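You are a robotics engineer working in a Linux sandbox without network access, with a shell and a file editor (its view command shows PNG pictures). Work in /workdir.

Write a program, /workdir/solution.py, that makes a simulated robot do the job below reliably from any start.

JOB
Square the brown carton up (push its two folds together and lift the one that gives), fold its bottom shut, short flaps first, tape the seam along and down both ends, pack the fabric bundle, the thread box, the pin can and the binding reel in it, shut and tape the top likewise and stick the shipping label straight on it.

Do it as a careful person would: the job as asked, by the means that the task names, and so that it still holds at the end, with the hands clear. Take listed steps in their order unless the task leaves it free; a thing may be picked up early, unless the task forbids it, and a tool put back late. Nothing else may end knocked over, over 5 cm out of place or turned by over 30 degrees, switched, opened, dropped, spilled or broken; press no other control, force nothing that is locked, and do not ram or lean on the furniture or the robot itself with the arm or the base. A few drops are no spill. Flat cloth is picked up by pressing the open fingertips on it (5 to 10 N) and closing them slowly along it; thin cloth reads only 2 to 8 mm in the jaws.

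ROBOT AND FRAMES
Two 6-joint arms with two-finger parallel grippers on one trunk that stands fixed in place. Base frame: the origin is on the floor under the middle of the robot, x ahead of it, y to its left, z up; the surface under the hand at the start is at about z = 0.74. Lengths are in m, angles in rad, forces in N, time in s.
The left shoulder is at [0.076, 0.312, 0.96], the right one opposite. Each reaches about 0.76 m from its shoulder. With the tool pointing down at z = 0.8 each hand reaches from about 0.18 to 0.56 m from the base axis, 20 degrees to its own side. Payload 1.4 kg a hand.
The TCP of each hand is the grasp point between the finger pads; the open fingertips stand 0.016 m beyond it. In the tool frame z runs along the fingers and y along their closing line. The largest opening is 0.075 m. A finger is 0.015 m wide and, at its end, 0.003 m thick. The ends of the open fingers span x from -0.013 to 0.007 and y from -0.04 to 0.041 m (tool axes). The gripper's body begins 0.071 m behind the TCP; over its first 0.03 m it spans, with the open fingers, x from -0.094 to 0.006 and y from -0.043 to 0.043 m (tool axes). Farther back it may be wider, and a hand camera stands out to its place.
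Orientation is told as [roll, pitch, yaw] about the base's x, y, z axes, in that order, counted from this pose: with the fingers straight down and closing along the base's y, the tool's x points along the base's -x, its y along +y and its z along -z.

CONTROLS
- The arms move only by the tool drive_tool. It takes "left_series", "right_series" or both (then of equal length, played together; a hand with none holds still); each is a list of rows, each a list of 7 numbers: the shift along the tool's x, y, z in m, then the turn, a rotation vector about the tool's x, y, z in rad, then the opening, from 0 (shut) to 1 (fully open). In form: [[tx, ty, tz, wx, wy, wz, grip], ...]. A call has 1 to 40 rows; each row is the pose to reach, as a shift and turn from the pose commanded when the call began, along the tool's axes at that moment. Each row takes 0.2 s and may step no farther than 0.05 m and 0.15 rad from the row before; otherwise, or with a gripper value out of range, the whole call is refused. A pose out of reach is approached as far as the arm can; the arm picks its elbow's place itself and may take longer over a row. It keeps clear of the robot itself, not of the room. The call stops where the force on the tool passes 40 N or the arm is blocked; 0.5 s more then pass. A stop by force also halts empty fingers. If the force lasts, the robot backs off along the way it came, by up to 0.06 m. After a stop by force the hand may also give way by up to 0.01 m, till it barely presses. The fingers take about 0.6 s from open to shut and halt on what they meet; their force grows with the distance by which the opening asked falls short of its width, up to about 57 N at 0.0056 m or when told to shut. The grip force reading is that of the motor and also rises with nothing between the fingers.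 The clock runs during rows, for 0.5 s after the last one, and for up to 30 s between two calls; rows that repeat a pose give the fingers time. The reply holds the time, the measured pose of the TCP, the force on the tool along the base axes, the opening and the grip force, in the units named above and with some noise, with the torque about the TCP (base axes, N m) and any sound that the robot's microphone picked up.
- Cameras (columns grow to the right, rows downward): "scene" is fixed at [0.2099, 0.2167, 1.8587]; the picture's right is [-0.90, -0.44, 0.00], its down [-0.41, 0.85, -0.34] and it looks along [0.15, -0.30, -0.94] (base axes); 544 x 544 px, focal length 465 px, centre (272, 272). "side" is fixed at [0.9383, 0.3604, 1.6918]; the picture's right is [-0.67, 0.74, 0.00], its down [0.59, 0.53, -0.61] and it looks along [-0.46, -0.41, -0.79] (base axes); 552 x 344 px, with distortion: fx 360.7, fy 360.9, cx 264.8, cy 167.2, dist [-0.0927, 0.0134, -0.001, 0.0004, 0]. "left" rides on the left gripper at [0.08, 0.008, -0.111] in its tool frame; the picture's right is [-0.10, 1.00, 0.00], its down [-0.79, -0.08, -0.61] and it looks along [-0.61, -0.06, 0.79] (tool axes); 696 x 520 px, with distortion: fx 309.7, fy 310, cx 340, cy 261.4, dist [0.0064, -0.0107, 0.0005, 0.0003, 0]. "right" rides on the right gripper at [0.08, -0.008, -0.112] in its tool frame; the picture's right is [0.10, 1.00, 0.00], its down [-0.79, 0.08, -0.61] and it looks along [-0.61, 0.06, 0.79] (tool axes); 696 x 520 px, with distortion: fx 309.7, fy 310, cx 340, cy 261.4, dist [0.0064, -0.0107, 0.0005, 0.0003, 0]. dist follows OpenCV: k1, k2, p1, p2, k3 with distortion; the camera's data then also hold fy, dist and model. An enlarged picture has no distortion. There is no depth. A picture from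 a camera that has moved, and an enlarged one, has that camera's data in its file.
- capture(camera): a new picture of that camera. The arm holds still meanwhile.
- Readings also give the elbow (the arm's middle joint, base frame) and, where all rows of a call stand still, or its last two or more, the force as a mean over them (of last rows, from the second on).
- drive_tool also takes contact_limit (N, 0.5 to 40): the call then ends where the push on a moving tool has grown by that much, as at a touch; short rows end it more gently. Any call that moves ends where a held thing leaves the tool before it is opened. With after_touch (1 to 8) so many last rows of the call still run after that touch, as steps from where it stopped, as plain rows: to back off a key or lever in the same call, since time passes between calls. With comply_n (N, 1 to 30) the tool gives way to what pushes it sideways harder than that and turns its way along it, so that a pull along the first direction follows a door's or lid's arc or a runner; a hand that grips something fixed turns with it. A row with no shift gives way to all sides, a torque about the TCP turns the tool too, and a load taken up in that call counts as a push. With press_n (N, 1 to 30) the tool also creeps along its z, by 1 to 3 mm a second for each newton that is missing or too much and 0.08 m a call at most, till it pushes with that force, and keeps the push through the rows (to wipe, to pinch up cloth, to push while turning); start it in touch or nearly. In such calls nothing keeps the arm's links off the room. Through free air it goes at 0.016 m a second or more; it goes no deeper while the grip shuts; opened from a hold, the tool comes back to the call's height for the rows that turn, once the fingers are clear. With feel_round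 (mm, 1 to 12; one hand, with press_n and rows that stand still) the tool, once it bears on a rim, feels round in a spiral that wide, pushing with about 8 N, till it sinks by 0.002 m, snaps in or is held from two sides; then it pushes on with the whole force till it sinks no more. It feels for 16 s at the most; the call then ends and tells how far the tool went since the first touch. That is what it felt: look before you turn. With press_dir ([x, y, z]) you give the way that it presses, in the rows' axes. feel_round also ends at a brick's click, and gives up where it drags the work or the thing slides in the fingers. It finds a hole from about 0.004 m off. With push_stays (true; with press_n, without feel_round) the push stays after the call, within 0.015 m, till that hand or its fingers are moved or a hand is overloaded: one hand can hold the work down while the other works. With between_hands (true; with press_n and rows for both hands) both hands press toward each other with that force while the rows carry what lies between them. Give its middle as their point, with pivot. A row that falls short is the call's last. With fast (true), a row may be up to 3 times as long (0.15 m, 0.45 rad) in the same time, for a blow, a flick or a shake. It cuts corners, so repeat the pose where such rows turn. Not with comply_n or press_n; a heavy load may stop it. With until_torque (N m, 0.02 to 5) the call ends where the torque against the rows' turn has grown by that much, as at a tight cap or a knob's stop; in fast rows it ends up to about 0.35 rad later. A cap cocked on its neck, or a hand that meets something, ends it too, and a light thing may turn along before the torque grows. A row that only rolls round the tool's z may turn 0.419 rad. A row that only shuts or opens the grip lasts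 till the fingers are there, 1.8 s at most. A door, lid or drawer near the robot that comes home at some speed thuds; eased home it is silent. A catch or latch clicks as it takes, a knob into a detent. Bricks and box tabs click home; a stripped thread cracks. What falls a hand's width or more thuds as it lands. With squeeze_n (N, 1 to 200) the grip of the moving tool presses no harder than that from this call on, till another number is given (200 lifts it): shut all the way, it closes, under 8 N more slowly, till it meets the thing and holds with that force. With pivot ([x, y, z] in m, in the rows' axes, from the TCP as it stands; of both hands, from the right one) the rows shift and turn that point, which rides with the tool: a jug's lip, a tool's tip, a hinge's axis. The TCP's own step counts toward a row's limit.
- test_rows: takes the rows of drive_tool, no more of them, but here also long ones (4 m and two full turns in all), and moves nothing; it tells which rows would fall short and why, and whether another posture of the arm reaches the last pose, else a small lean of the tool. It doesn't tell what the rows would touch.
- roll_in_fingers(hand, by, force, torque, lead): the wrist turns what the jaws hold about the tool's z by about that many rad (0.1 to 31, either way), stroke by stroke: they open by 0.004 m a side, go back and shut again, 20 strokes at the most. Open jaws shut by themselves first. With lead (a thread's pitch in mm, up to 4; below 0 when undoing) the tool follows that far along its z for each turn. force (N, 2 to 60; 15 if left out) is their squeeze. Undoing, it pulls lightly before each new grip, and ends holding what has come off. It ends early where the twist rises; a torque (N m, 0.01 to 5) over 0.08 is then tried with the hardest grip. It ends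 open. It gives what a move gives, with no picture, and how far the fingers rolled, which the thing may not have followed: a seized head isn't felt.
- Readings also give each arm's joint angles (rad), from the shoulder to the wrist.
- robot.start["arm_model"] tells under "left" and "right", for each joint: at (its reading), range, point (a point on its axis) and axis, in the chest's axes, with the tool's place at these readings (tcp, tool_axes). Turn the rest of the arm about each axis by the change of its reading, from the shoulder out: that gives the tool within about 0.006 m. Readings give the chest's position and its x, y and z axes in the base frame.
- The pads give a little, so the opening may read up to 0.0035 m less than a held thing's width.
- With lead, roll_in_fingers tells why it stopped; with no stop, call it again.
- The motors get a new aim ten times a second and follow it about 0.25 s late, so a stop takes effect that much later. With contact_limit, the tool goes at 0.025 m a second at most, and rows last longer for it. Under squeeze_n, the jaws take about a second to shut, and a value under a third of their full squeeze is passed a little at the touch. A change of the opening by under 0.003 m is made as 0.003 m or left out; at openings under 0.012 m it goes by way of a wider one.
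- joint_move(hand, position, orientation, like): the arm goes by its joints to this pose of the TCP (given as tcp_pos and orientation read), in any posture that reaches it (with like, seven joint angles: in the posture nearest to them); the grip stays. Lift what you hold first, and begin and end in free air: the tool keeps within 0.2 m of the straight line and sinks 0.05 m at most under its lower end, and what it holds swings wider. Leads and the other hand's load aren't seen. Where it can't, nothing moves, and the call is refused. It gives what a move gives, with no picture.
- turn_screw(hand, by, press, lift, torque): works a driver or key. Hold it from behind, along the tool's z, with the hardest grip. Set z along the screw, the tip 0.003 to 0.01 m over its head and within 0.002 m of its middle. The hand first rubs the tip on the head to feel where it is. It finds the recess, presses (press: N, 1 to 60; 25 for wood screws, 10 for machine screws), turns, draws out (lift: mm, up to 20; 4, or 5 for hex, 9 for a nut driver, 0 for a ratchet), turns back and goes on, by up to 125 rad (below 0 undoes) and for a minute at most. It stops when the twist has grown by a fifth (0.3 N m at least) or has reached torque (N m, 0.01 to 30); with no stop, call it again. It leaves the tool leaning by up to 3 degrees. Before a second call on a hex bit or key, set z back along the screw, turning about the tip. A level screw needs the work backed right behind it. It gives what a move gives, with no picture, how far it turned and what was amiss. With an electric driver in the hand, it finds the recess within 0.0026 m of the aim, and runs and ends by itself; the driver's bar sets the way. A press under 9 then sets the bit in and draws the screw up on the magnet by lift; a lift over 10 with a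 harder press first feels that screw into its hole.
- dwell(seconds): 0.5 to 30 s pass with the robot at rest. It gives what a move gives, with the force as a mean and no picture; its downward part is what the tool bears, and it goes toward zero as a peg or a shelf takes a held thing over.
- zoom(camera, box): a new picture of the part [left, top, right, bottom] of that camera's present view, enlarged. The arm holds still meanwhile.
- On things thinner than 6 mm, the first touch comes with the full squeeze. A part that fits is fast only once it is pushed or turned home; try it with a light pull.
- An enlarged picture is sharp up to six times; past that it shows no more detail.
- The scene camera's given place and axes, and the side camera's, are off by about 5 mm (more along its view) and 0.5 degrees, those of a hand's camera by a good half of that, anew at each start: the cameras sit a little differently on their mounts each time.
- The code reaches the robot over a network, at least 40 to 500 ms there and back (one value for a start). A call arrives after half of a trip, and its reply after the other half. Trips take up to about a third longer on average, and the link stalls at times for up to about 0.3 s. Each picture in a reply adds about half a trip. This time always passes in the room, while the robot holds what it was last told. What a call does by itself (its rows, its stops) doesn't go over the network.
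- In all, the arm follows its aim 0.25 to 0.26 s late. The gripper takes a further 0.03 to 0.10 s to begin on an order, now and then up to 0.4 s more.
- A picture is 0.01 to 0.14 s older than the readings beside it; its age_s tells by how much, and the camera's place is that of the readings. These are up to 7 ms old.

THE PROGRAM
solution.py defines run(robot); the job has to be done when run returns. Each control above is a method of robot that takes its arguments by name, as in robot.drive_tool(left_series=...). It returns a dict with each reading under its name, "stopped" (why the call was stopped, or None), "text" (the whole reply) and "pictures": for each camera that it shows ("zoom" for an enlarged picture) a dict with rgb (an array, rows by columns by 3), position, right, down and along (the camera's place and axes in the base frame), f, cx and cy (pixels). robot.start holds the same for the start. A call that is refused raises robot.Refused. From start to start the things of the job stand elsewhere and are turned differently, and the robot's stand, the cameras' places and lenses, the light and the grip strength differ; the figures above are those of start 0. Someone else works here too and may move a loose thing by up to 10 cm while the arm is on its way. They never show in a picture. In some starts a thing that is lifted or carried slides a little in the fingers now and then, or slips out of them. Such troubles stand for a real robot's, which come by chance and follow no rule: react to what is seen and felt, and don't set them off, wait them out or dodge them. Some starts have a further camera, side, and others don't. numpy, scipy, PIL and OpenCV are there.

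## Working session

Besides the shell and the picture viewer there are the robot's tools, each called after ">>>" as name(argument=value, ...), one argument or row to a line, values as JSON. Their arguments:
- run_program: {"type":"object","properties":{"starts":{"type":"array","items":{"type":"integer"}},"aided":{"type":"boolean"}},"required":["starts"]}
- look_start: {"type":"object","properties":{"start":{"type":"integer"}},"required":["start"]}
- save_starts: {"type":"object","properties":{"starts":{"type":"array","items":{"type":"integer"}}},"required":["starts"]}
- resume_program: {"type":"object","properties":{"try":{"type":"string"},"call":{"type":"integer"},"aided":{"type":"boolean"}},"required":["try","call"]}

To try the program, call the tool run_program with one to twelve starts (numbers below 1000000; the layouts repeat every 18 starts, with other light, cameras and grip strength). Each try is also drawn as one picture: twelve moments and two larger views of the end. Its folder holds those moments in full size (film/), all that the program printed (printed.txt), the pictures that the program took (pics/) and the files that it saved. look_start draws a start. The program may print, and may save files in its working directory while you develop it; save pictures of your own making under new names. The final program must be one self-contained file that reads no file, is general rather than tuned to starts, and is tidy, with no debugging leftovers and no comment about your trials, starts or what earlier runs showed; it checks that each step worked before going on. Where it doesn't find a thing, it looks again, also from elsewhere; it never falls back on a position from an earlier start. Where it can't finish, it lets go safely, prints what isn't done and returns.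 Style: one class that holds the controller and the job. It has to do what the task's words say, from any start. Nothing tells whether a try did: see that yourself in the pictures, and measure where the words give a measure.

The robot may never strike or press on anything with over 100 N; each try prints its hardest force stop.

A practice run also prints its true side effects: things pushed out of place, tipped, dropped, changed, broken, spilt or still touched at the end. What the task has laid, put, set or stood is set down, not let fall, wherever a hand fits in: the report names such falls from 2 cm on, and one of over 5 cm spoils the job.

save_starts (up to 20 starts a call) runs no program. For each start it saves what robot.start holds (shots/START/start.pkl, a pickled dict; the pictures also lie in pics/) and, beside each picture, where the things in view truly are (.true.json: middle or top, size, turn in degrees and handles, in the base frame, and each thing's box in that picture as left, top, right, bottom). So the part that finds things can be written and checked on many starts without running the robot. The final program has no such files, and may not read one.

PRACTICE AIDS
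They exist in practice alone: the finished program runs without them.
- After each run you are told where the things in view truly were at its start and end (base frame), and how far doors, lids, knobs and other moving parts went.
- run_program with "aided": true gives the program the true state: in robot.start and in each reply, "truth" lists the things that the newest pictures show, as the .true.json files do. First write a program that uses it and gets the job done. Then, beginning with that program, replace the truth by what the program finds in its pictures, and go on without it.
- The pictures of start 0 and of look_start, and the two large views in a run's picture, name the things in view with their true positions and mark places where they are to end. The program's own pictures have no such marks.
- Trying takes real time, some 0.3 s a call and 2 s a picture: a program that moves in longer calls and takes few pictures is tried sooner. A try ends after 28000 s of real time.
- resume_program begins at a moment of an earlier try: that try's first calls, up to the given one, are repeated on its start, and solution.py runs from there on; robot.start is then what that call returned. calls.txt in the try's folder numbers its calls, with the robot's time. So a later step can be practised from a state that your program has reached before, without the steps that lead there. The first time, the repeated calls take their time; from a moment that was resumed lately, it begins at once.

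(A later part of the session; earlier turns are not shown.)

```bash
cd /workdir && cat src/e_job.py | head -520
```

```text
    # ------------------------------------------------------------ loose things

    def room_round(self, posts):
        """How far cylinders stay from the table's edge and from what is no part of the job."""
        return (sample(self.room.image, (posts[:, :2] - self.room.corner)[:, ::-1] * 1000) - posts[:, 3]).min()

    def comfort(self, name, pose, grasp, posts):
        """How well a grasp on a thing can be reached, up to 1; below 0 it cannot."""
        way = on(pose, grasp)
        reach = margin(HANDLER[name], way, shifted(way, Z * HOVER)) / .15
        if reach < 0:
            return -np.inf
        balls = hand_balls(way, way.grip)
        return min(reach, post_gap(balls, posts) / .01, ((balls[:, 2] - balls[:, 3]).min() - TABLE) / .004, 1)

    def best_grasp(self, name, grasps):
        posts = self.posts(name)
        return max(((self.comfort(name, self.things[name], grasp, posts), grasp) for grasp in grasps),
                   key=lambda pair: pair[0])

    def kept_free(self):
        return np.vstack([self.zone, carried(self.gun_spot, POSTS[GUN] + vec(0, 0, 0, .015))])

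    def best_spot(self, name, grasp, *ignored):
        """A free place outside the work zone to set a thing down, and to take it from for its use."""
        posts, grasps = self.posts(name, *ignored), working_grasps(name)
        taken = np.vstack([posts, self.zone if name == GUN else self.kept_free()])
        items, spots = self.posts(name, 'carton'), []
        for x, y, yaw in itertools.product(np.arange(.3, .68, .02), np.arange(.1, .74, .02) * SIDE[HANDLER[name]],
                                           range(0, 360, 10 if name == GUN else 30)):
            spot = lying(x, y, yaw)
            covered = carried(spot, POSTS[name])
            free = min(self.room_round(covered), level_gap(covered, taken), .025) / .025
            if free > 0 and (free := min(free, self.comfort(name, spot, grasp, posts))) > 0:
                free = min(free, max(self.comfort(name, spot, later, posts) for later in grasps[::1 + len(grasps) // 6]))
                if free > 0:
                    spots.append((free + 5 * min(level_gap(covered, items), .04) - abs(y) / 3, spot))
        require(spots, f'there is no room for the {name}')
        return max(spots, key=lambda pair: pair[0])[1]

    def pick(self, name, grasps):
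        """Lifts a thing that has just been found."""
        hand, width = HANDLER[name], HANDLE_WIDTH if name == GUN else ITEMS[name][1]
        comfort, grasp = self.best_grasp(name, grasps)
        require(comfort > -.5, f'the {name} cannot be grasped where it lies')
        for _ in range(3):
            self.travel(**{hand: shifted(on(self.things[name], grasp), Z * HOVER)})
            if self.look_closely(hand, name) < .009:
                break
        way = on(self.things[name], grasp)
        self.go(hand, shifted(way, Z * HOVER * .8), way, step=.012)
        self.grip([hand], 0, 200 if name == GUN else 12)
        require(abs(self.opening(hand) - width + .003) < .009, f'the jaws have missed the {name}')
        self.taken_from[hand] = self.things.pop(name)
        held = on(inverse(self.taken_from[hand]), self.pose(hand))
        self.load[hand] = name, shifted(grasp, grasp.R @ ((held.p - grasp.p) @ grasp.R * vec(1, 0, 1)))
        self.go(hand, shifted(way, Z * HOVER, grip=0), step=.012)

    def gauge_gun(self):
        """Corrects the grasp on the gun by how far it is seen to have slid and sagged in the jaws."""
        grasp = self.load['right'][1]
        offset = hub_offset(on(grasp, on(inverse(self.pose('right')), self.hand_view('right'))))
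        require(offset is not None and norm(offset) < .03, 'the tape gun sits badly in the jaws')
        pivot = place(grasp, TIP_TO_TCP) - X * offset[0]
        R = rotation(Y * offset[2] / (GUN_HUB - pivot)[0])
        self.load['right'] = GUN, on(Pose(GUN_HUB - R @ (GUN_HUB + offset), R), grasp)

    def put(self, hand, spot):
        """Sets what a hand carries down on the table."""
        name, grasp = self.load[hand]
        way = on(spot, grasp)._replace(grip=0)
        self.travel(**{hand: shifted(way, Z * HOVER)})
        self.go(hand, way, step=.01)
        self.load[hand], self.things[name] = None, spot
        self.go(hand, way)
        self.grip([hand], grasp.grip)
        self.go(hand, shifted(self.way[hand], Z * HOVER))

    def drag(self, start, goal, spots):
        """Slides a thing to a goal with the back of a fingertip on each of these spots of it."""
        def spot(hand, share):
            return place(between(start, goal, share), spots[hand])

        def pads(share, height, down, pull=0):
            return {hand: pad(hand, spot(hand, share) + Z * height,
                              np.tanh((spot(hand, 1) - spot(hand, 0)) / .02) * pull - Z * down) for hand in spots}

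        self.travel(**pads(0, .03, 0))
        self.move(pads(0, 0, 0), pads(0, 0, 4), *[pads(share / 4, 0, 4, 1.5) for share in range(1, 5)],
                  pads(1, 0, 4), step=.01)
        self.move(pads(1, .03, 0))

    def pull_clear(self, name):
        """Slides an item that lies too far out, or too near to something, to where it can be grasped."""
        def merit(goal):
            path = np.vstack([carried(between(item, goal, share / 4), POSTS[name]) for share in range(1, 5)])
            if level_gap(path, others) < leeway or self.room_round(path) < 0:
                return -np.inf
            comfort = max(self.comfort(name, goal, grasp, others) for grasp in moving_grasps(name))
            return max(comfort, -5) + .3 * (level_gap(path[-3:], self.zone) > .01) - 3 * norm(goal.p - item.p)

        item, others = self.things[name], self.posts(name, 'carton' if self.carton.skew < 3 else None)
        leeway = min(level_gap(carried(item, POSTS[name]), others) - .003, .005)
        goal = max((on(item, lying(far * cos(angle), far * sin(angle), 0, 0))
                    for far in (.04, .07, .1, .13) for angle in range(0, 360, 15)), key=merit)
        self.drag(item, goal, {HANDLER[name]: Z * ITEMS[name][2]})
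        self.things[name] = goal
        self.park()

    def relocate(self, name):
        """Moves a thing out of the work zone, to where it lies well for its use."""
        self.find(name)
        comfort, grasp = self.best_grasp(name, moving_grasps(name))
        if comfort < .3 and name in ITEMS:
            return self.pull_clear(name)
        spot = self.best_spot(name, grasp)
        self.pick(name, [grasp])
        self.put(HANDLER[name], spot)
        self.park()

    def fetch(self, name):
        """Lifts a thing with a grasp that suits its use."""
        for _ in range(4):
            self.find(name)
            if self.best_grasp(name, working_grasps(name))[0] > .3:
                break
            self.relocate(name)
        self.pick(name, working_grasps(name))

    # ------------------------------------------------------------ the job

    def plan_zone(self):
        """Chooses where to open the carton and where to work on it, clear of the label's feeder."""
        feeder = carried(self.things[LABEL], POSTS[LABEL])
        sheet = np.array([(x, y, 0, .025) for x in np.linspace(-.103, .103, 6) for y in np.linspace(-.163, .163, 9)])
        hands = np.array([(0, .24, 0, .05), (0, -.22, 0, .05), (.06, -.23, 0, .05)])
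        tumble = np.array([(x, y, 0, .04) for x in (-.04, .03, .1) for y in (-.07, 0, .07)])

        def swept(flat):
            start = lying(*self.carton.p[:2], heading(self.carton))
            return np.vstack([carried(between(start, flat, share / 6), sheet) for share in range(7)])

        def merit(flat):
            free = min(level_gap(swept(flat)[len(sheet):], feeder), post_gap(hand_balls(poke(flat, .19, 0), .5), feeder),
                       self.over_table(carried(flat, hands)).min() - .03)
            return min(free, .02) * 10 - norm((flat.p[:2] - (.48, .01)) * (2, 1))

        def bench_merit(bench):
            crease = solve('left', long_pinch(standing(*bench.p[:2], CREASE_YAW, down=SHUT), FAR, 84))
            free = min(level_gap(carried(bench, tumble), feeder), post_gap(arm_balls('left', crease, 0), feeder) + .005)
            return min(free, .025) * 10 + bench.p[1]

        self.flat_spot = max((lying(x, y, 0) for x in np.arange(.43, .51, .01) for y in np.arange(-.14, .06, .01)),
                             key=merit)
        self.bench = max((lying(.455, y, 0) for y in np.arange(-.11, -.015, .01)), key=bench_merit)
        self.zone = np.vstack([(*self.bench.p, .19), carried(self.flat_spot, hands), swept(self.flat_spot)])

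    def make_room(self):
        self.survey([*ITEMS, GUN])
        self.plan_zone()
        self.gun_spot = self.best_spot(GUN, self.best_grasp(GUN, moving_grasps(GUN))[1], *ITEMS)
        for name in [*ITEMS] * 3:
            if level_gap(carried(self.things[name], POSTS[name]), self.kept_free()) < -.005:
                self.relocate(name)
                self.find(name)
        self.relocate(GUN)
        self.gun_spot = self.things[GUN]

    def slide_carton(self, goal, spots):
        for _ in range(4):
            self.find_carton(self.carton)
            if norm(self.carton.p - goal.p) < .018 and abs(heading(self.carton) - heading(goal)) < 5:
                return
            self.drag(self.carton, goal, spots)
            self.carton = goal
        raise RuntimeError('the carton does not slide into place')

    def open_carton(self):
        """Pushes the two folds together and lifts the left one till the walls give."""
        def touching(height):
            return {'left': poke(flat, half + .009, height), 'right': shifted(stop(flat, -half - .015), Z * height)}

        def contact(hand):
            return place(on(inverse(flat), self.pose(hand)), X * .007 * (hand == 'left'))

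        def push(lift, newtons):
            across = vec(0, np.sqrt((2 * half - .004) ** 2 - lift ** 2), lift)
            force = -unit(across) * newtons
            self.move({'left': poke(flat, fold + across[1], floor + lift - .004, force=force),
                       'right': stop(flat, fold, force=vec(0, -force[1], -8))}, step=.008)
            return norm(contact('left') - contact('right'))

        self.slide_carton(on_its_side(*self.flat_spot.p[:2], 0, 2),
                          {hand: vec(.004, .12 * SIDE[hand], 0) for hand in SIDE})
        flat, half = lying(*self.carton.p[:2], heading(self.carton)), HALF_LENGTH + HALF_WIDTH
        self.travel(**touching(.04))
        self.move(touching(.008), touching(-.015), step=.01)
        floor, fold = contact('left')[2], contact('right')[1]
        push(0, 1)
        length = push(0, 8)
        require(abs(length - 2 * half) < .012, 'the fingers are not on the folds')
        gave = any(push(*step) < length - .012 for step in ((.03, 10), (.06, 15), (.09, 20), (.12, 20), (.15, 22), (.18, 26)))
        if not gave:
            push(.06, 12)
            push(0, 4)
        require(gave, 'the folds do not give')
        self.move(*[opened(flat, fold, *step) for step in ((40, 10), (60, 9), (80, 7), (100, 5))], step=.01)
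        self.move(*[opened(flat, fold, *step) for step in ((80, 2), (60, 1), (45, 0), (30, 0))], step=.012)
        self.both(lambda hand: shifted(self.way[hand], vec(0, .025 * SIDE[hand], .04), force=ZERO))
        self.carton = on_its_side(*flat.p[:2], heading(self.carton), 38)
        self.find_carton(*[changed(self.carton, 0, 0, 0, skew) for skew in (-25, -12, 0, 12)])
        require(self.carton.skew > 18, 'the carton has fallen flat again')

    def stand_up(self, goal):
        """Swings the lying carton upright by its upper flap."""
        def merit(choice):
            hand, ways = choice
            free = min(post_gap(arm_balls(hand, solve(hand, way), .7), self.posts('carton')) for way in ways[:2])
            return min(margin(hand, *ways), free * 10, .15)

        hand, ways = max(((hand, raising(hand, self.carton, goal, lean, along)) for hand in ('right', 'left')
                          for lean in (33, 22, 45) for along in (-.06 * cos(goal.skew), 0, -.06)), key=merit)
        self.travel(**{hand: ways[0]})
        self.go(hand, ways[1], step=.015)
        self.hold_card([hand])
        self.go(hand, *ways[2:-1])
        self.carton = goal
        self.grip([hand], .5)
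        self.go(hand, ways[-1])

    def hold_card(self, hands):
        self.grip(hands, 0)
        require(all(.0008 < self.opening(hand) < .007 for hand in hands), 'the jaws have missed a flap')

    def before_bench(self, skew):
        """The upright carton a little nearer than the bench, as far as the table's edge allows."""
        x, y, _ = self.bench.p
        return standing(x - np.clip(self.over_table(self.bench.p) - .075, .012, .032), y, 0, skew)

    def erect(self):
        self.stand_up(self.before_bench(self.carton.skew))
        self.find_carton(*[self.carton._replace(skew=skew) for skew in (25, 35, 45, 55)])

    def square(self):
        """Bends the walls well beyond square, since they spring back."""
        def pinches(carton, height=0):
            return lambda hand: above(hand, squaring_pinch(hand, carton), height)

        self.travel(**{hand: pinches(self.carton, .07)(hand)._replace(grip=.6) for hand in SIDE})
        self.both(pinches(self.carton), step=.015)
        self.hold_card(SIDE)
        self.both(*[pinches(self.before_bench(skew), .005) for skew in (90, 120, 152)])
        self.carton = standing(*self.bench.p[:2], 0)
        self.both(pinches(self.before_bench(90), .005), pinches(self.carton, .015), pinches(self.carton))
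        self.grip(SIDE, .5)
        self.both(pinches(self.carton, .07))
        self.find_carton(*[self.carton._replace(skew=skew) for skew in (60, 75, 85)])
        require(self.carton.skew > 76, 'the carton does not stay square')

    def fold_short_flaps(self):
        """Pushes both short flaps in at once, as far beyond level as there is room."""
        def pushes(angle, push=0, gap=0):
            return lambda hand: short_push(hand, carton, angle, push, gap)

        carton = self.carton
        last = 142 if carton.down == OPEN else 122
        self.travel(**{hand: pushes(0, gap=.025)(hand) for hand in SIDE})
        self.both(pushes(0), pushes(15, 3), pushes(35, 6), step=.01)
        if any(norm(self.pose(hand).p - self.way[hand].p) > .026 for hand in SIDE):
            self.both(pushes(0, gap=.025))
            raise RuntimeError('a short flap is caught')
        self.both(pushes(60, 6), pushes(90, 5), pushes(110, 4), pushes(last, 4), step=.01)
        self.both(pushes(110), pushes(85), pushes(60), pushes(40, gap=.02), step=.015)
        self.carton = carton._replace(skew=90, up=(0, last / 2, 0, last / 2))
        self.find_carton(self.carton)

    def pinch_long_flap(self, wall):
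        way = long_pinch(self.carton, wall, 0)._replace(grip=.6)
        if wall == FAR:
            way = pitched(way, hinge(self.carton, wall).R[:, 1], 10)
        self.travel(left=backed(way, .06))
        self.go('left', way, step=.015)
        self.hold_card(['left'])

    def carry_by_flap(self, wall, angle, yaw):
        """Slides the carton by its pinched flap to the middle of the bench and turns it to this yaw."""
        start = self.carton
        self.carton = standing(*self.bench.p[:2], yaw, 90, start.up, start.down)
        self.go('left', *[long_pinch(start._replace(**between(start, self.carton, share / 3)._asdict()), wall, angle)
                          for share in (1, 2, 3)], step=.01)

    def crease_long_flap(self, wall, first, last):
        self.go('left', *[long_pinch(self.carton, wall, angle, 2 + angle / 14)
                          for angle in np.linspace(first, last, 6)[1:]], step=.01)
        self.go('left', long_pinch(self.carton, wall, 62, 2), long_pinch(self.carton, wall, 45), step=.012)

    def release_long_flap(self, near_angle):
        self.grip(['left'], .3)
        self.go('left', backed(self.way['left'], .06))
        self.carton = self.carton._replace(up=(near_angle, 85, 40, 85))
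        self.find_carton(self.carton)

    def fold_far_flap(self):
        """Starts the far long flap over the short ones, which the right hand holds down."""
        self.travel(right=short_hold(self.carton, .07))
        self.go('right', short_hold(self.carton, .03), short_hold(self.carton, -.013, 3), step=.01)
        self.pinch_long_flap(FAR)
        self.go('left', *[long_pinch(self.carton, FAR, angle, 2) for angle in (25, 40, 55)], step=.01)
        self.grip(['right'], .1)
        self.go('right', *[shifted(short_hold(self.carton, z), Y * y, grip=.1) for y, z in ((0, .03), (-.02, .1))])
        self.park('right')
        self.carry_by_flap(FAR, 55, CREASE_YAW)
        self.crease_long_flap(FAR, 55, 84)
        self.release_long_flap(0)

    def fold_near_flap(self):
        self.pinch_long_flap(NEAR)
        self.carry_by_flap(NEAR, 0, 18)
        self.crease_long_flap(NEAR, 0, 84)
        self.carry_by_flap(NEAR, 45, SEAM_YAW)
        self.release_long_flap(40)

    def press_long_flaps(self):
        """Pushes both long flaps level at once, so that they stay low enough for one hand to span them."""
        def pushes(*angle_push_and_gap):
            return {hand: long_push(hand, self.carton, *angle_push_and_gap) for hand in SIDE}

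        self.travel(**pushes(18, 0, .015))
        self.move(pushes(25), pushes(50, 2), pushes(70, 5), pushes(91, 7), step=.008)
        self.move(pushes(65, 1), pushes(45), pushes(30, 0, .015), step=.012)
        self.carton = self.carton._replace(up=(47, 85, 47, 85))
        self.find_carton(self.carton)

    def roll(self, *points):
        """Takes the gun's roller through points: y, z, tilt, and its push ahead and down."""
        self.go('right', *[rolling(self.carton, self.load['right'][1], y, z, tilt, vec(0, ahead, -down))
                           for y, z, tilt, ahead, down in points], step=.006)
        roller, goal = (place(pose, self.way['right'].at) for pose in (self.pose('right'), self.way['right']))
        require(norm(roller - goal) < .06, 'the tape gun is held up')
        return place(inverse(rim(self.carton)), roller)

    def hold_seam(self):
        self.travel(left=seam_hold(self.carton, .075))
        self.go('left', *[seam_hold(self.carton, *step) for step in ((.035, 0), (.02, 4), (.004, 8), (.004, 20))],
                step=.008)
        require(abs(self.pose('left').p[2] - self.way['left'].p[2]) < .012, 'the long flaps do not lie level')

    def start_tape(self):
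        """Rolls tape up the right end and on to the middle of the seam."""
        self.travel(right=rolling(self.carton, self.load['right'][1], -ON_END - .035, -.05, 0))
        self.gauge_gun()
        x, y, _ = self.roll((-ON_END - .03, -.05, 0, 0, 0), (-ON_END, -.05, 0, 0, 0), (-ON_END, -.05, 0, 6.5, 0))
        require(abs(y + ON_END) < .015, "the roller is not on the carton's end")
        self.carton = shifted(self.carton, self.carton.R @ vec(-x, y + ON_END, 0))
        self.roll((-ON_END, -.004, 0, 6.5, 0))
        require(any(self.roll((-ON_END, z, 0, 2.5, 0))[1] > .018 - ON_END for z in np.arange(.014, .05, .006)),
                'the roller does not get over the edge')
        z = self.roll((.025 - ON_END, ON_TOP, 0, 1, 1), (.025 - ON_END, ON_TOP, 0, 1, 6), (-.02, ON_TOP, 0, .4, 6))[2]
        require(abs(z - ON_TOP) < .014, 'the roller is not on the seam')
        self.load['right'] = GUN, shifted(self.load['right'][1], X * (ON_TOP - z))

    def end_tape(self):
        """Rolls tape along the rest of the seam and down the left end."""
        carton = self.carton
        self.go('left', seam_hold(carton, .006), seam_hold(carton, .04), step=.01)
        self.go('left', brace(carton, .03), by_joints=True)
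        self.go('left', brace(carton, .004), brace(carton, .004, 18), step=.008)
        self.roll((.04, ON_TOP, 28, .4, 6), (ON_END - .03, ON_TOP, 55, .4, 6))
        self.roll((ON_END - .012, ON_TOP, 55, 0, 2), (ON_END + .002, .003, 55, 0, .5))
        self.roll((ON_END, -.008, 55, -2, .5), (ON_END, -.012, 55, -6, .5))
        y = self.roll((ON_END, -.06, 55, -6, .5))[1]
        require(abs(y - ON_END) < .015, "the roller is not on the carton's end")

    def cut_tape(self):
        """Tilts the gun till its blade bites, and takes both hands off the carton."""
        self.sounds = ''
        for tilt in (34, 26, 18):
            if 'snap' not in self.sounds:
                self.roll((ON_END + .003, -.062, tilt, -6, .5))
        self.roll((ON_END + .003, -.06, 35, 0, 0), (ON_END + .03, -.055, 40, 0, 0))
        self.go('right', rolling(self.carton, self.load['right'][1], ON_END + .03, .05, 45))
        self.go('left', brace(self.carton, .004), brace(self.carton, .04)._replace(grip=.3), step=.006)
        self.carton = self.carton._replace(up=SHUT)
        self.park('left')

    def tape(self):
        self.fetch(GUN)
        self.hold_seam()
        self.start_tape()
        self.end_tape()
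        self.cut_tape()
        self.put('right', self.gun_spot)
        self.find_carton(self.carton)
        require(taped_share(self.last_seen['carton'], self.carton) > .9, 'the tape does not cover the seam')

    def straighten(self, yaw):
        """Turns the shut carton back across the bench."""
        goal = standing(*self.bench.p[:2], yaw, 90, SHUT, self.carton.down)
        self.slide_carton(goal, {hand: vec(.05 * side, .078 * side, HALF_HEIGHT + CARD) for hand, side in SIDE.items()})

    def lay_on_side(self):
        """Lifts the carton between two fingertips and rolls it on to its far wall."""
        def squeezes(*where):
            return {hand: squeeze(hand, frame, *where) for hand in SIDE}

        self.straighten(0)
        upright, frame = self.carton, lying(*self.carton.p[:2], heading(self.carton))
        self.travel(**squeezes(-.035, .125, 35, 0, .03))
        self.move(squeezes(-.035, .125, 35, 0), squeezes(-.035, .125, 35, 7), step=.01)
        self.move(*[squeezes(*where, 7) for where in ((-.03, .15, 42), (-.01, .185, 68), (.01, .18, 97))], step=.005)
        self.move(squeezes(.01, .16, 97, 7), squeezes(.02, .118, 100, 7), step=.006)
        self.move(squeezes(.02, .119, 100, 0), squeezes(.02, .122, 97, 0, .04), step=.01)
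        self.carton = on_its_side(*place(frame, X * .02)[:2], heading(upright), 90, SHUT)
        on_side = self.find_carton(self.carton)
        self.find_carton(upright)
        require(taped_share(self.last_seen['carton'], self.carton) < .5, 'the carton has not swung over')
        self.carton = on_side

    def stand_on_bottom(self):
        self.stand_up(standing(*self.bench.p[:2], 0, down=SHUT))
        self.find_carton(self.carton)

    def pack(self, name):
        """Sets an item down in its corner of the carton."""
        hand = HANDLER[name]
        self.fetch(name)
        ways = lowering(self.carton, *self.load[hand])
        self.travel(**{hand: ways[0]})
        self.go(hand, *ways[1:], step=.012)
        self.load[hand] = None
        self.grip([hand], (ITEMS[name][1] + .008) / JAWS)
        self.go(hand, *ways[-2::-1])
        self.find_carton(self.carton)

    def take_label(self):
        """Pinches the end that stands out from the feeder and peels the label off."""
        label = shifted(self.find(LABEL), Z * LABEL_HEIGHT)
        self.travel(left=label_pinch(label, .045, .035)._replace(grip=.4))
        label = fit_label(self.hand_view('left'), label)
        require(label, 'the label is not where it was seen')
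        self.go('left', label_pinch(label, .035), label_pinch(label, .004), step=.01)
        self.grip(['left'], 0)
        self.load['left'] = LABEL, label_pinch(lying(0, 0, 0, 0))._replace(R=pointing(X, -Y))
        self.go('left', label_pinch(label, -.006, .04), label_pinch(label, -.01, .11), step=.008)

    def label_spot(self):
        return on(rim(self.carton), lying(-.037, 0, -90, CARD))

    def lay_label(self):
        """Lays the label along the near flap, and lets go of it while the right hand holds it down."""
        self.straighten(LABEL_YAW)
        if not self.load['left']:
            self.take_label()
        spot, grasp = self.label_spot(), self.load['left'][1]
        self.travel(left=laying(spot, grasp, 42, .02))
        label = fit_label(self.close_up(spot.p, .15), on(self.pose('left'), inverse(grasp)), LABEL_DROOP)
        self.load['left'] = None
        require(label, 'the label is not in the jaws')
        grasp = on(inverse(label), Way(*self.pose('left')))
        self.go('left', *[laying(spot, grasp, *step) for step in ((42, .01), (42, 0), (20, 0), (0, 0))], step=.005)
        self.travel(right=stamp(spot, LABEL_THIRD, .03))
        self.go('right', *stamps(spot, LABEL_THIRD, .008)[:-2], step=.01)
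        self.go('left', shifted(self.way['left'], Z * .004, grip=.15))
        self.go('left', shifted(self.way['left'], spot.R @ vec(-.04, 0, .002)), step=.005)
        self.move({'left': shifted(self.way['left'], Z * .04), 'right': stamp(spot, .008, .03)})
        self.park('left')

    def press_label(self):
        spot = self.label_spot()
        self.travel(right=stamp(spot, 0, .03))
        self.go('right', *stamps(spot, -.01, -.029, -.047, .027, .047), stamp(spot, .047, .04), step=.012)
        self.find_carton(self.carton)
        spot = self.label_spot()
        label = fit_label(self.close_up(spot.p, .15), spot)
        require(label and label.R[:, 0] @ spot.R[:, 0] > cos(5), 'the label does not lie straight on the carton')

    def let_go(self):
        """Takes both hands off what they touch, sets down what they carry, and parks them."""
        busy = [hand for hand in ('right', 'left') if norm(self.pose(hand).p - parked(hand).p) > .05]
        if busy:
            self.move({hand: Way(*self.pose(hand), None if self.load[hand] else min(self.opening(hand) / JAWS + .2, 1))
                       for hand in busy})
        for hand in busy:
            way = self.way[hand]
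            self.go(hand, above(hand, way, .05) if self.load[hand] else eased(hand, backed(way, .06)))
        for hand, load in self.load.items():
            if load and load[0] != LABEL:
                self.put(hand, self.taken_from[hand])
        self.park()

    def attempt(self, step, *arguments):
        """Does a step; when it fails, lets go, looks at the carton again and begins the step anew."""
        for tries_left in (3, 2, 1, 0):
            try:
                if tries_left < 3:
                    self.let_go()
                    if self.carton:
                        self.find_carton(self.carton)
                return step(*arguments)
            except (RuntimeError, self.robot.Refused):
                if not tries_left:
                    raise

    def work(self):
        shut = [(self.fold_short_flaps,), (self.fold_far_flap,), (self.fold_near_flap,), (self.press_long_flaps,)]
        job = {'square the carton up': [(self.map_table,), (self.calibrate,), (self.map_table,), (self.map_room,),
                                        (self.make_room,), (self.open_carton,), (self.erect,), (self.square,)],
               'fold its bottom shut': shut,
               'tape its bottom': [(self.tape,)],
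               'pack it': [(self.lay_on_side,), (self.stand_on_bottom,), *[(self.pack, name) for name in ITEMS]],
               'shut its top': shut,
               'tape its top': [(self.tape,)],
               'stick the label on': [(self.lay_label,), (self.press_label,)]}
        try:
            for part, steps in list(job.items()):
                for step in steps:
                    self.attempt(*step)
                del job[part]
        except (RuntimeError, self.robot.Refused) as trouble:
```

```bash
cd /workdir && tail -5 src/e_job.py; cat src/d_ctl.py
```

```text
                del job[part]
        except (RuntimeError, self.robot.Refused) as trouble:
            print(f'Stopped, as {trouble}. Still to do: {", ".join(job)}.')
            with contextlib.suppress(RuntimeError, self.robot.Refused):
                self.let_go()


def require(condition, complaint):
    if not condition:
        raise RuntimeError(complaint)


class Packer:
    """The controller of both arms, what it knows of the table, and the job."""

    def __init__(self, robot):
        self.robot = robot
        self.readings = dict(robot.start)
        self.arm_error = {hand: np.zeros(12) for hand in SIDE}
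        self.lag = {hand: np.zeros(6) for hand in SIDE}
        self.load = dict.fromkeys(SIDE)  # the name of what a hand carries, and the grasp on it
        self.way, self.sent, self.adrift = {}, {}, set()
        self.take_over()
        views = {camera: view_of(robot.start['pictures'][camera]) for camera in ('scene', *SIDE)}
        self.mount = {hand: on(inverse(self.pose(hand)), Pose(*views[hand][:2])) for hand in SIDE}
        self.whole, self.scene_error = views['scene'], np.zeros(6)
        self.sounds = ''
        self.things, self.last_seen, self.taken_from = {}, {}, {}
        self.carton = self.edge = self.room = self.zone = None
        self.bench = self.flat_spot = self.gun_spot = None

    # ------------------------------------------------------------ moving

    def call(self, control, **arguments):
        reply = getattr(self.robot, control)(**arguments)
        self.readings.update(reply)
        self.sounds += ''.join(line for line in reply.get('text', '').splitlines() if 'heard' in line)
        return reply

    def read_joints(self, hand):
        return np.delete(vec(*self.readings[hand + '_joint angles']), 2)

    def pose(self, hand):
        return truly(hand, self.read_joints(hand), self.arm_error[hand])

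    def opening(self, hand):
        return self.readings[hand + '_opening']

    def take_over(self):
        """Goes on from where the arms stand; their aims are not known exactly till they are anchored."""
        for hand in SIDE:
            q, grip = self.read_joints(hand), 0 if self.load[hand] else min(self.opening(hand) / JAWS, 1)
            self.way[hand] = Way(*self.pose(hand), grip)
            self.sent[hand] = np.append(q + self.deflection(hand, q, ZERO, ZERO), grip)
            self.adrift.add(hand)

    def deflection(self, hand, q, force, at):
        """How far the joints yield to this force and to the gun's weight."""
        pose, points, axes = chain(hand, q)
        moments = np.cross(pose.p + pose.R @ at - points, force)
        if self.load[hand] and self.load[hand][0] == GUN:
            gun = on(pose, inverse(self.load[hand][1]))
            moments += np.cross(gun.p + gun.R @ vec(.05, .01, GUN_MIDDLE) - points, Z * GUN_WEIGHT)
        return (moments * axes).sum(1) / STIFFNESS

    def midway(self, hand, goal, share, by_joints):
        """The joint angles part of the way to a waypoint, and the aim that holds them there."""
        start, error = self.way[hand], self.arm_error[hand]
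        if by_joints:
            pose = forward(hand, solve(hand, start) * (1 - share) + solve(hand, goal) * share)
        else:
            pose = between(start, goal, share)
        q = solve(hand, shifted(pose, -error[6:9] - pose.R @ error[9:]))
        force = start.force * (1 - share) + goal.force * share
        return q, q + self.deflection(hand, q, force, goal.at) - error[:6]

    def tcp(self, hand, aim):
        return on(forward(hand, aim[:6]), Pose(TIP_TO_TCP, np.eye(3)))

    def rows_needed(self, hand, aims, step):
        poses = [self.tcp(hand, aim) for aim in aims]
        widest = max(max(norm(a.p - b.p) / step, norm(rotation_vector(a.R @ b.R.T)) / min(step * 8, .14))
                     for a, b in zip(poses, poses[1:]))
        return int(widest * (len(poses) - 1)) + 1

    def move(self, *stations, step=.02, by_joints=False, **options):
        """Takes the hands through stations, each a dict with a waypoint for every hand that moves."""
        aims = {hand: [self.sent[hand]] for hand in stations[0]}
        for hand, goal in itertools.chain(*[station.items() for station in stations]):
            nearest = forward(hand, np.clip(solve(hand, goal), LOWEST, HIGHEST))
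            require(norm(nearest.p - goal.p) < .015, f'a pose is out of reach of the {hand} hand')
        for station in stations:
            count = max(self.rows_needed(hand, [self.midway(hand, goal, i / 6, by_joints)[1] for i in range(7)], step)
                        for hand, goal in station.items())
            for hand, goal in station.items():
                before, grip = self.midway(hand, goal, 0, False)[0], self.way[hand].grip
                goal = goal._replace(grip=grip) if goal.grip is None else goal
                for share in np.arange(1, count + 1) / count:
                    q, aim = self.midway(hand, goal, share, by_joints)
                    self.lag[hand] = np.clip(self.lag[hand] + 2 * (q - before), -FRICTION_LAG, FRICTION_LAG)
                    aims[hand].append(np.append(np.clip(aim + self.lag[hand], LOWEST, HIGHEST),
                                                grip + (goal.grip - grip) * share))
                    before = q
                self.way[hand] = goal
        self.play(aims, options)

    def play(self, aims, options):
        """Sends lists of joint aims, each with a grip, as rows that are short enough."""
        rows = []
        for i in range(1, len(next(iter(aims.values())))):
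            parts = max(self.rows_needed(hand, aim[i - 1:i + 1], .048) for hand, aim in aims.items())
            rows += [{hand: aim[i - 1] + (aim[i] - aim[i - 1]) * (k + 1) / parts for hand, aim in aims.items()}
                     for k in range(parts)]
        for first in range(0, len(rows), 40):
            series = {}
            for hand in aims:
                start = inverse(self.tcp(hand, self.sent[hand]))
                steps = [(on(start, self.tcp(hand, row[hand])), row[hand]) for row in rows[first:first + 40]]
                series[hand + '_series'] = [np.r_[pose.p, rotation_vector(pose.R), np.clip(aim[6], 0, 1)].tolist()
                                            for pose, aim in steps]
                self.sent[hand] = steps[-1][1]
            reply = self.call('drive_tool', **series, **options)
            self.adrift |= {hand for hand in aims if f'{hand} hand out of reach' in reply['text']}
            if stopped := reply['stopped']:
                self.take_over()
                break
        lost = [hand for hand, load in self.load.items() if load and load[0] != LABEL and self.opening(hand) < .012]
        self.load.update(dict.fromkeys(lost))
        require(not lost, 'a thing has slipped out of the jaws')
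        require(not stopped, f'a move was {stopped}')

    def go(self, hand, *ways, **options):
        self.move(*[{hand: way} for way in ways], **options)

    def both(self, *makers, **options):
        """Moves both hands through the waypoints that each maker gives for a hand."""
        self.move(*[{hand: maker(hand) for hand in SIDE} for maker in makers], **options)

    def grip(self, hands, opening, newtons=200):
        self.move({hand: self.way[hand]._replace(grip=opening) for hand in hands}, squeeze_n=newtons)

    def posts(self, *skipped):
        """Cylinders that cover the trunk and all that is on the table."""
        posts = [TRUNK]
        posts += [carried(pose, POSTS[name]) for name, pose in self.things.items() if name not in skipped]
        if self.carton and 'carton' not in skipped:
            posts.append(carton_posts(self.carton))
        return np.vstack(posts)

    def balls(self, hand, q, grip):
        """Balls that cover an arm and its load."""
        balls = arm_balls(hand, q, grip)
        if not self.load[hand]:
            return balls
        name, grasp = self.load[hand]
        return np.vstack([balls, carried(on(forward(hand, q), inverse(grasp)), BALLS[name])])

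    def route(self, hand, goal, other_way):
        """Waypoints that lead a hand by its joints to a goal without touching anything."""
        start, posts = self.way[hand], self.posts()
        grip = max(start.grip, goal.grip or 0)
        other = self.balls(OTHER[hand], solve(OTHER[hand], other_way), 1)

        def room(q):
            balls = self.balls(hand, q, grip)
            return min((balls[:, 2] - balls[:, 3]).min() - TABLE, post_gap(balls, posts),
                       ball_gap(balls, other) - .02)

        ends = [(q, room(q)) for q in (solve(hand, start), solve(hand, goal))]

        def shortfall(vias):
            knots = [ends[0][0], *[solve(hand, via) for via in vias], ends[1][0]]
            path = np.vstack([np.linspace(a, b, int(abs(b - a).max() / .1) + 3) for a, b in zip(knots, knots[1:])])
            return max(min(.03, *[free - .004 + .08 * norm(q - end) for end, free in ends]) - room(q) for q in path)

        def lifted(way, up, back):
            return eased(hand, Way(way.p + Z * up - outward(hand, way.p) * back, way.R))

        middle = Way(*forward(hand, (ends[0][0] + ends[1][0]) / 2))
        choices = [[]] + [[lifted(way, up, back) for way in ways]
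                          for up, back in ((.04, 0), (.05, .05), (.1, .02), (.1, .1), (.16, .06), (.22, .1))
                          for ways in ([goal], [start], [start, goal], [start, middle, goal])]
        tried = []
        for vias in choices:
            if not vias or margin(hand, *vias) > 0:
                tried.append((shortfall(vias), vias))
                if tried[-1][0] <= 0:
                    break
        lack, vias = min(tried, key=lambda pair: pair[0])
        require(lack < .022, f'there is no free way for the {hand} hand')
        return [*vias, goal]

    def travel(self, **goals):
        """Takes hands through free air to their goals."""
        routes = {hand: self.route(hand, goal, goals.get(OTHER[hand], self.way[OTHER[hand]]))
                  for hand, goal in goals.items()}
        self.move(*[{hand: route[min(i, len(route) - 1)] for hand, route in routes.items()}
                    for i in range(max(map(len, routes.values())))],
                  step=.03 if any(self.load[hand] for hand in goals) else .045, by_joints=True)
        for hand, goal in goals.items():
            if hand in self.adrift or norm(self.pose(hand).p - goal.p) > .012:
                self.anchor(hand)

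    def anchor(self, hand):
        """Tells an arm its aim outright, since rows only add to the aim that it has."""
        tcp = self.tcp(hand, self.sent[hand])
        with contextlib.suppress(self.robot.Refused):
            self.call('joint_move', hand=hand, position=tcp.p.tolist(),
                      orientation=Rotation.from_matrix(tcp.R @ DOWN).as_euler('xyz').tolist(),
                      like=np.insert(self.sent[hand][:6], 2, 0).tolist())
            self.adrift.discard(hand)

    def park(self, *hands):
        """Takes hands out of the scene camera's view of the table."""
        away = {hand: parked(hand) for hand in hands or SIDE if norm(self.way[hand].p - parked(hand).p) > .001}
        if away:
            self.travel(**away)

    # ------------------------------------------------------------ seeing

    def zoom(self, *box):
        return self.call('zoom', camera='scene', box=[int(v) for v in box])['pictures']['zoom']

    def close_up(self, point, half):
        size = vec(*self.whole.image.shape[1::-1])
        reach = size / size.min() * min(half * self.whole.focal[0] / norm(self.whole.p - point), size.min() / 2)
        middle = np.clip(project(self.whole, point), reach, size - reach)
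        return nudged(view_of(self.zoom(*(middle - reach), *(middle + reach))), self.scene_error)

    def overview(self):
        """The scene camera's whole view, put together from its enlarged quarters."""
        rows, columns = (n // 2 for n in self.whole.image.shape[:2])
        tiles = [[self.zoom(x, y, x + columns, y + rows) for x in (0, columns)] for y in (0, rows)]
        rgb = np.vstack([np.hstack([tile['rgb'] for tile in row]) for row in tiles])
        return nudged(view_of({**tiles[0][0], 'rgb': rgb}), self.scene_error)

    def hand_view(self, hand):
        view = view_of(self.call('capture', camera=hand)['pictures'][hand])
        return view._replace(**on(self.pose(hand), self.mount[hand])._asdict())

    def unhidden(self, view):
        """The mask of the pixels that no arm hides."""
        mask = np.ones(view.image.shape[:2], np.uint8)
        for hand in SIDE:
            balls = self.balls(hand, solve(hand, self.pose(hand)), self.opening(hand) / JAWS)
            depths = (balls[:, :3] - view.p) @ view.R[:, 2]
            for pixel, depth, radius in zip(project(view, balls[:, :3]), depths, balls[:, 3]):
                if depth > .07:
                    cv2.circle(mask, tuple(map(int, pixel)), int((radius + .003) * view.focal[0] / depth) + 6, 0, -1)
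        return mask

    def over_table(self, points):
        """How far points lie behind the table's edge."""
        return points[..., 0] - self.edge[0] - self.edge[1] * points[..., 1]

    def usable(self, view):
        """The mask of the pixels in which brown card can be told from what lies behind it."""
        pixels = np.dstack(np.indices(view.image.shape[:2])[::-1]).astype(float)
        return self.unhidden(view) * (self.over_table(ground(view, pixels, TABLE)) > .008)

    def viewpoints(self, hand, target, count):
        """Poses from which a hand's camera sees a target: the highest, and others as unlike as can be."""
        posts, mount, found = self.posts(), self.mount[hand], []
        sight = mount.R @ unit(vec(0, -.25, 1))
        swing = bearing(outward(hand, target))
        for pitch, swerve, roll, distance in itertools.product(
                (0, -20, -40, -55), (-35, 0, 35), (-100, -50, 0, 50, 100), (.3, .38)):
            R = turn(Z, swing) @ turn(Y, pitch) @ turn(X, swerve) @ DOWN @ turn(Z, roll)
            way = Way(target - R @ (mount.p + sight * distance), R, 1)
            balls = hand_balls(way, 1)
            if (margin(hand, way) > .15 and (R @ sight)[2] < -.6 and way.p[0] > .27 and balls[:, 0].max() < .66
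                    and balls[:, 2].min() > TABLE + .12 and post_gap(balls, posts) > .04):
                found.append((solve(hand, way) * vec(1, 1, 1, 1.5, 2, 1), way))
        chosen = sorted(found, key=lambda pair: -place(pair[1], mount.p)[2])[:1]
        while len(chosen) < min(count, len(found)):
            chosen.append(max(found, key=lambda pair: min(norm(pair[0] - q) for q, _ in chosen)))
        return [way for _, way in sorted(chosen, key=lambda pair: pair[0][5])]

    def note(self, name, view, middle, half):
        pose = detect(name, view, middle, half)
        if pose:
            self.things[name], self.last_seen[name] = pose, view
        return pose

    def survey(self, names):
        """Finds things anywhere on the table, if need be with a hand's camera."""
        self.park()
        view = self.overview()
        for name in [name for name in names if not self.note(name, view, *WORKTOP)]:
            self.search(name)
        return view

    def search(self, name):
        """Looks for a thing with the hands' cameras, first where it last was."""
        for hand in sorted(SIDE, key=lambda hand: hand != HANDLER[name]):
            targets = [self.things[name].p] if name in self.things else []
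            for target in targets + [vec(x, y * SIDE[hand], TABLE) for y in (.5, .3, .1) for x in (.42, .58)]:
                for way in self.viewpoints(hand, target, 1):
                    self.travel(**{hand: way})
                    if self.note(name, self.hand_view(hand), target, vec(.28, .28)):
                        return self.park()
            self.park()
        raise RuntimeError(f'the {name} is nowhere to be seen')

    def find(self, name):
        """Where a thing is now."""
        before = self.things.get(name)
        if not (before and self.note(name, self.close_up(before.p, .2), before.p, vec(.2, .2))):
            self.survey([name])
        return self.things[name]

    def look_closely(self, hand, name):
        """Corrects a thing's place by the hand's camera, and tells by how much."""
        middle = place(self.things[name], GUN_HUB if name == GUN else Z * ITEMS[name][2])
        view, half = self.hand_view(hand), np.full(2, .042 if name == GUN else round(.4 * ITEMS[name][0], 3))
        known = plan_of(self.last_seen[name], middle, half, middle[2])
        seen, usable = (plan_of(view._replace(image=image), middle, half + .024, middle[2]).image
                        for image in (view.image, self.unhidden(view)))
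        score, shift = likeness(known.image, seen, usable > 0)
        require(score > .38, f'the {name} has moved')
        self.things[name], self.last_seen[name] = shifted(self.things[name], shift), shifted(self.last_seen[name], shift)
        return norm(shift)

    def find_carton(self, *guesses, anywhere=False):
        """The carton's pose, from the guess that comes nearest to what the scene camera shows."""
        self.park()
        best = 0
        for turns, far in ((range(-12, 13, 6), .08), (range(-60, 61, 5), .2))[anywhere:]:
            view = self.last_seen['carton'] = self.close_up(guesses[0].p, .2 + far)
            tries = [changed(guess, 0, 0, yaw) for guess in guesses for yaw in turns]
            carton, fit = fit_carton(view, tries, self.usable(view), far)
            if fit > max(best, .45):
                self.carton, best = carton, fit
            if best > .62:
                break
        require(best, 'the carton does not look as it should')
        return self.carton

    def map_table(self):
        """Finds the things, the table's edge and the flat carton."""
        view = self.survey([*ITEMS, GUN, LABEL])
        self.edge = table_edge(plan_of(view, *WORKTOP, TABLE))
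        middle = (self.things[GUN].p[1] + self.things[LABEL].p[1]) / 2
        self.find_carton(on_its_side(self.edge[0] + .15, middle, 0, 2), anywhere=True)

    def map_room(self):
        """Notes how much bare table lies round each spot; the hands' cameras show the table's ends."""
        plan = plan_of(self.overview(), *WORKTOP, TABLE)
        free = clear(plan.image)
        points = plan.corner + np.dstack(np.indices(free.shape)) / 1000
        ends = {hand: vec(.5, .5 * SIDE[hand], TABLE) for hand in SIDE}
        self.travel(**{hand: self.viewpoints(hand, end, 1)[0] for hand, end in ends.items()})
        for hand, end in ends.items():
            free |= clear(plan_of(self.hand_view(hand), *WORKTOP, TABLE).image) & (norm(points - end[:2]) < .25)
        self.park()
        free, depth = free.astype(np.uint8), self.over_table(points)
        for x, y, _, radius in self.posts(LABEL):
            cv2.circle(free, tuple(map(int, (vec(x, y) - plan.corner)[::-1] * 1000)), int(radius * 1000) + 30, 1, -1)
        free = (cv2.morphologyEx(free, cv2.MORPH_CLOSE, disc(9)) * (depth < .03) | free) * (depth > 0) * (depth < .45)
        self.room = Plan(plan.corner, cv2.distanceTransform(free, cv2.DIST_L2, 3) / 1000)

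    def sighting(self, view, reaches):
        """The flat carton's outline in a view whose pose is only roughly known, or None."""
        def shape(x):
            return blocks_on(on(view, inverse(nudged(view, x))), blocks)

        blocks = panels(self.carton)
        usable = cv2.morphologyEx(bare(view.image).astype(np.uint8), cv2.MORPH_DILATE, disc(5))
        x, match = fit_outline(view, shape, vec(.02, .02, .02, .08, .08, .08), *card_edges(view), usable, reaches)
        good = abs(misses(view, edge_points(shape(x)), match)) < 1.5
        sound = good.sum() > max(40, .7 * len(good)) and norm(x[:3]) < .05 and norm(x[3:]) < .2
        return [part[good] for part in match] if sound else None

    def calibrate(self):
        """Finds the joints' offsets and the cameras' errors from views of the flat carton."""
        sights = []
        for hand in SIDE:
            for way in self.viewpoints(hand, self.carton.p, 8):
                self.travel(**{hand: way})
                sights.append((hand, self.read_joints(hand), self.hand_view(hand)))
            self.park()
        before = self.carton
        require(norm(self.find_carton(before).p - before.p) < .003, 'the carton has moved')
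        sights = [(*sight, self.sighting(sight[2], (36, 24, 14, 7, 3, 3))) for sight in sights]
        sights = [sight for sight in sights if sight[3]]
        scene = self.close_up(self.carton.p, .25)
        scene_match = self.sighting(scene, (6, 3, 3))
        require(scene_match and all(sum(s[0] == hand for s in sights) > 3 for hand in SIDE),
                'the cameras do not show the flat carton well')
        lens = vec(.002, .002, .004, .005, .005, .005)
        arm = np.r_[np.radians([.7, 1, 1.2, 2, 1.7, 3]), [.005] * 3, [.004] * 3, lens]
        spread = np.r_[.1, .1, 20, lens * 2, arm, arm]
        own = {hand: [view._replace(**self.mount[hand]._asdict()) for h, _, view, _ in sights if h == hand]
               for hand in SIDE}
        tips = {hand: fingertips(views, project(views[0], OPEN_TIPS)) for hand, views in own.items()}

        def errors(x):
            arms = dict(zip(SIDE, np.split(x[9:], 2)))
            points = edge_points(panels(changed(self.carton, *x[:3])))
            pixels = [misses(nudged(scene, x[3:9]), points, scene_match) / 3]
            cameras = {hand: nudged(own[hand][0], arms[hand][12:]) for hand in SIDE}
            pixels += [misses(on(truly(hand, q, arms[hand]), cameras[hand]), points, match) / 3
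                       for hand, q, _, match in sights]
            pixels += [(project(cameras[hand], OPEN_TIPS) - tips[hand]).ravel() for hand in SIDE]
            return np.r_[np.concatenate(pixels), x / spread]

        x = least_squares(errors, np.zeros(len(spread)), x_scale=spread, max_nfev=20).x
        self.scene_error = x[3:9]
        for hand, error in zip(SIDE, np.split(x[9:], 2)):
            self.arm_error[hand], self.mount[hand] = error[:12], nudged(self.mount[hand], error[12:])
```

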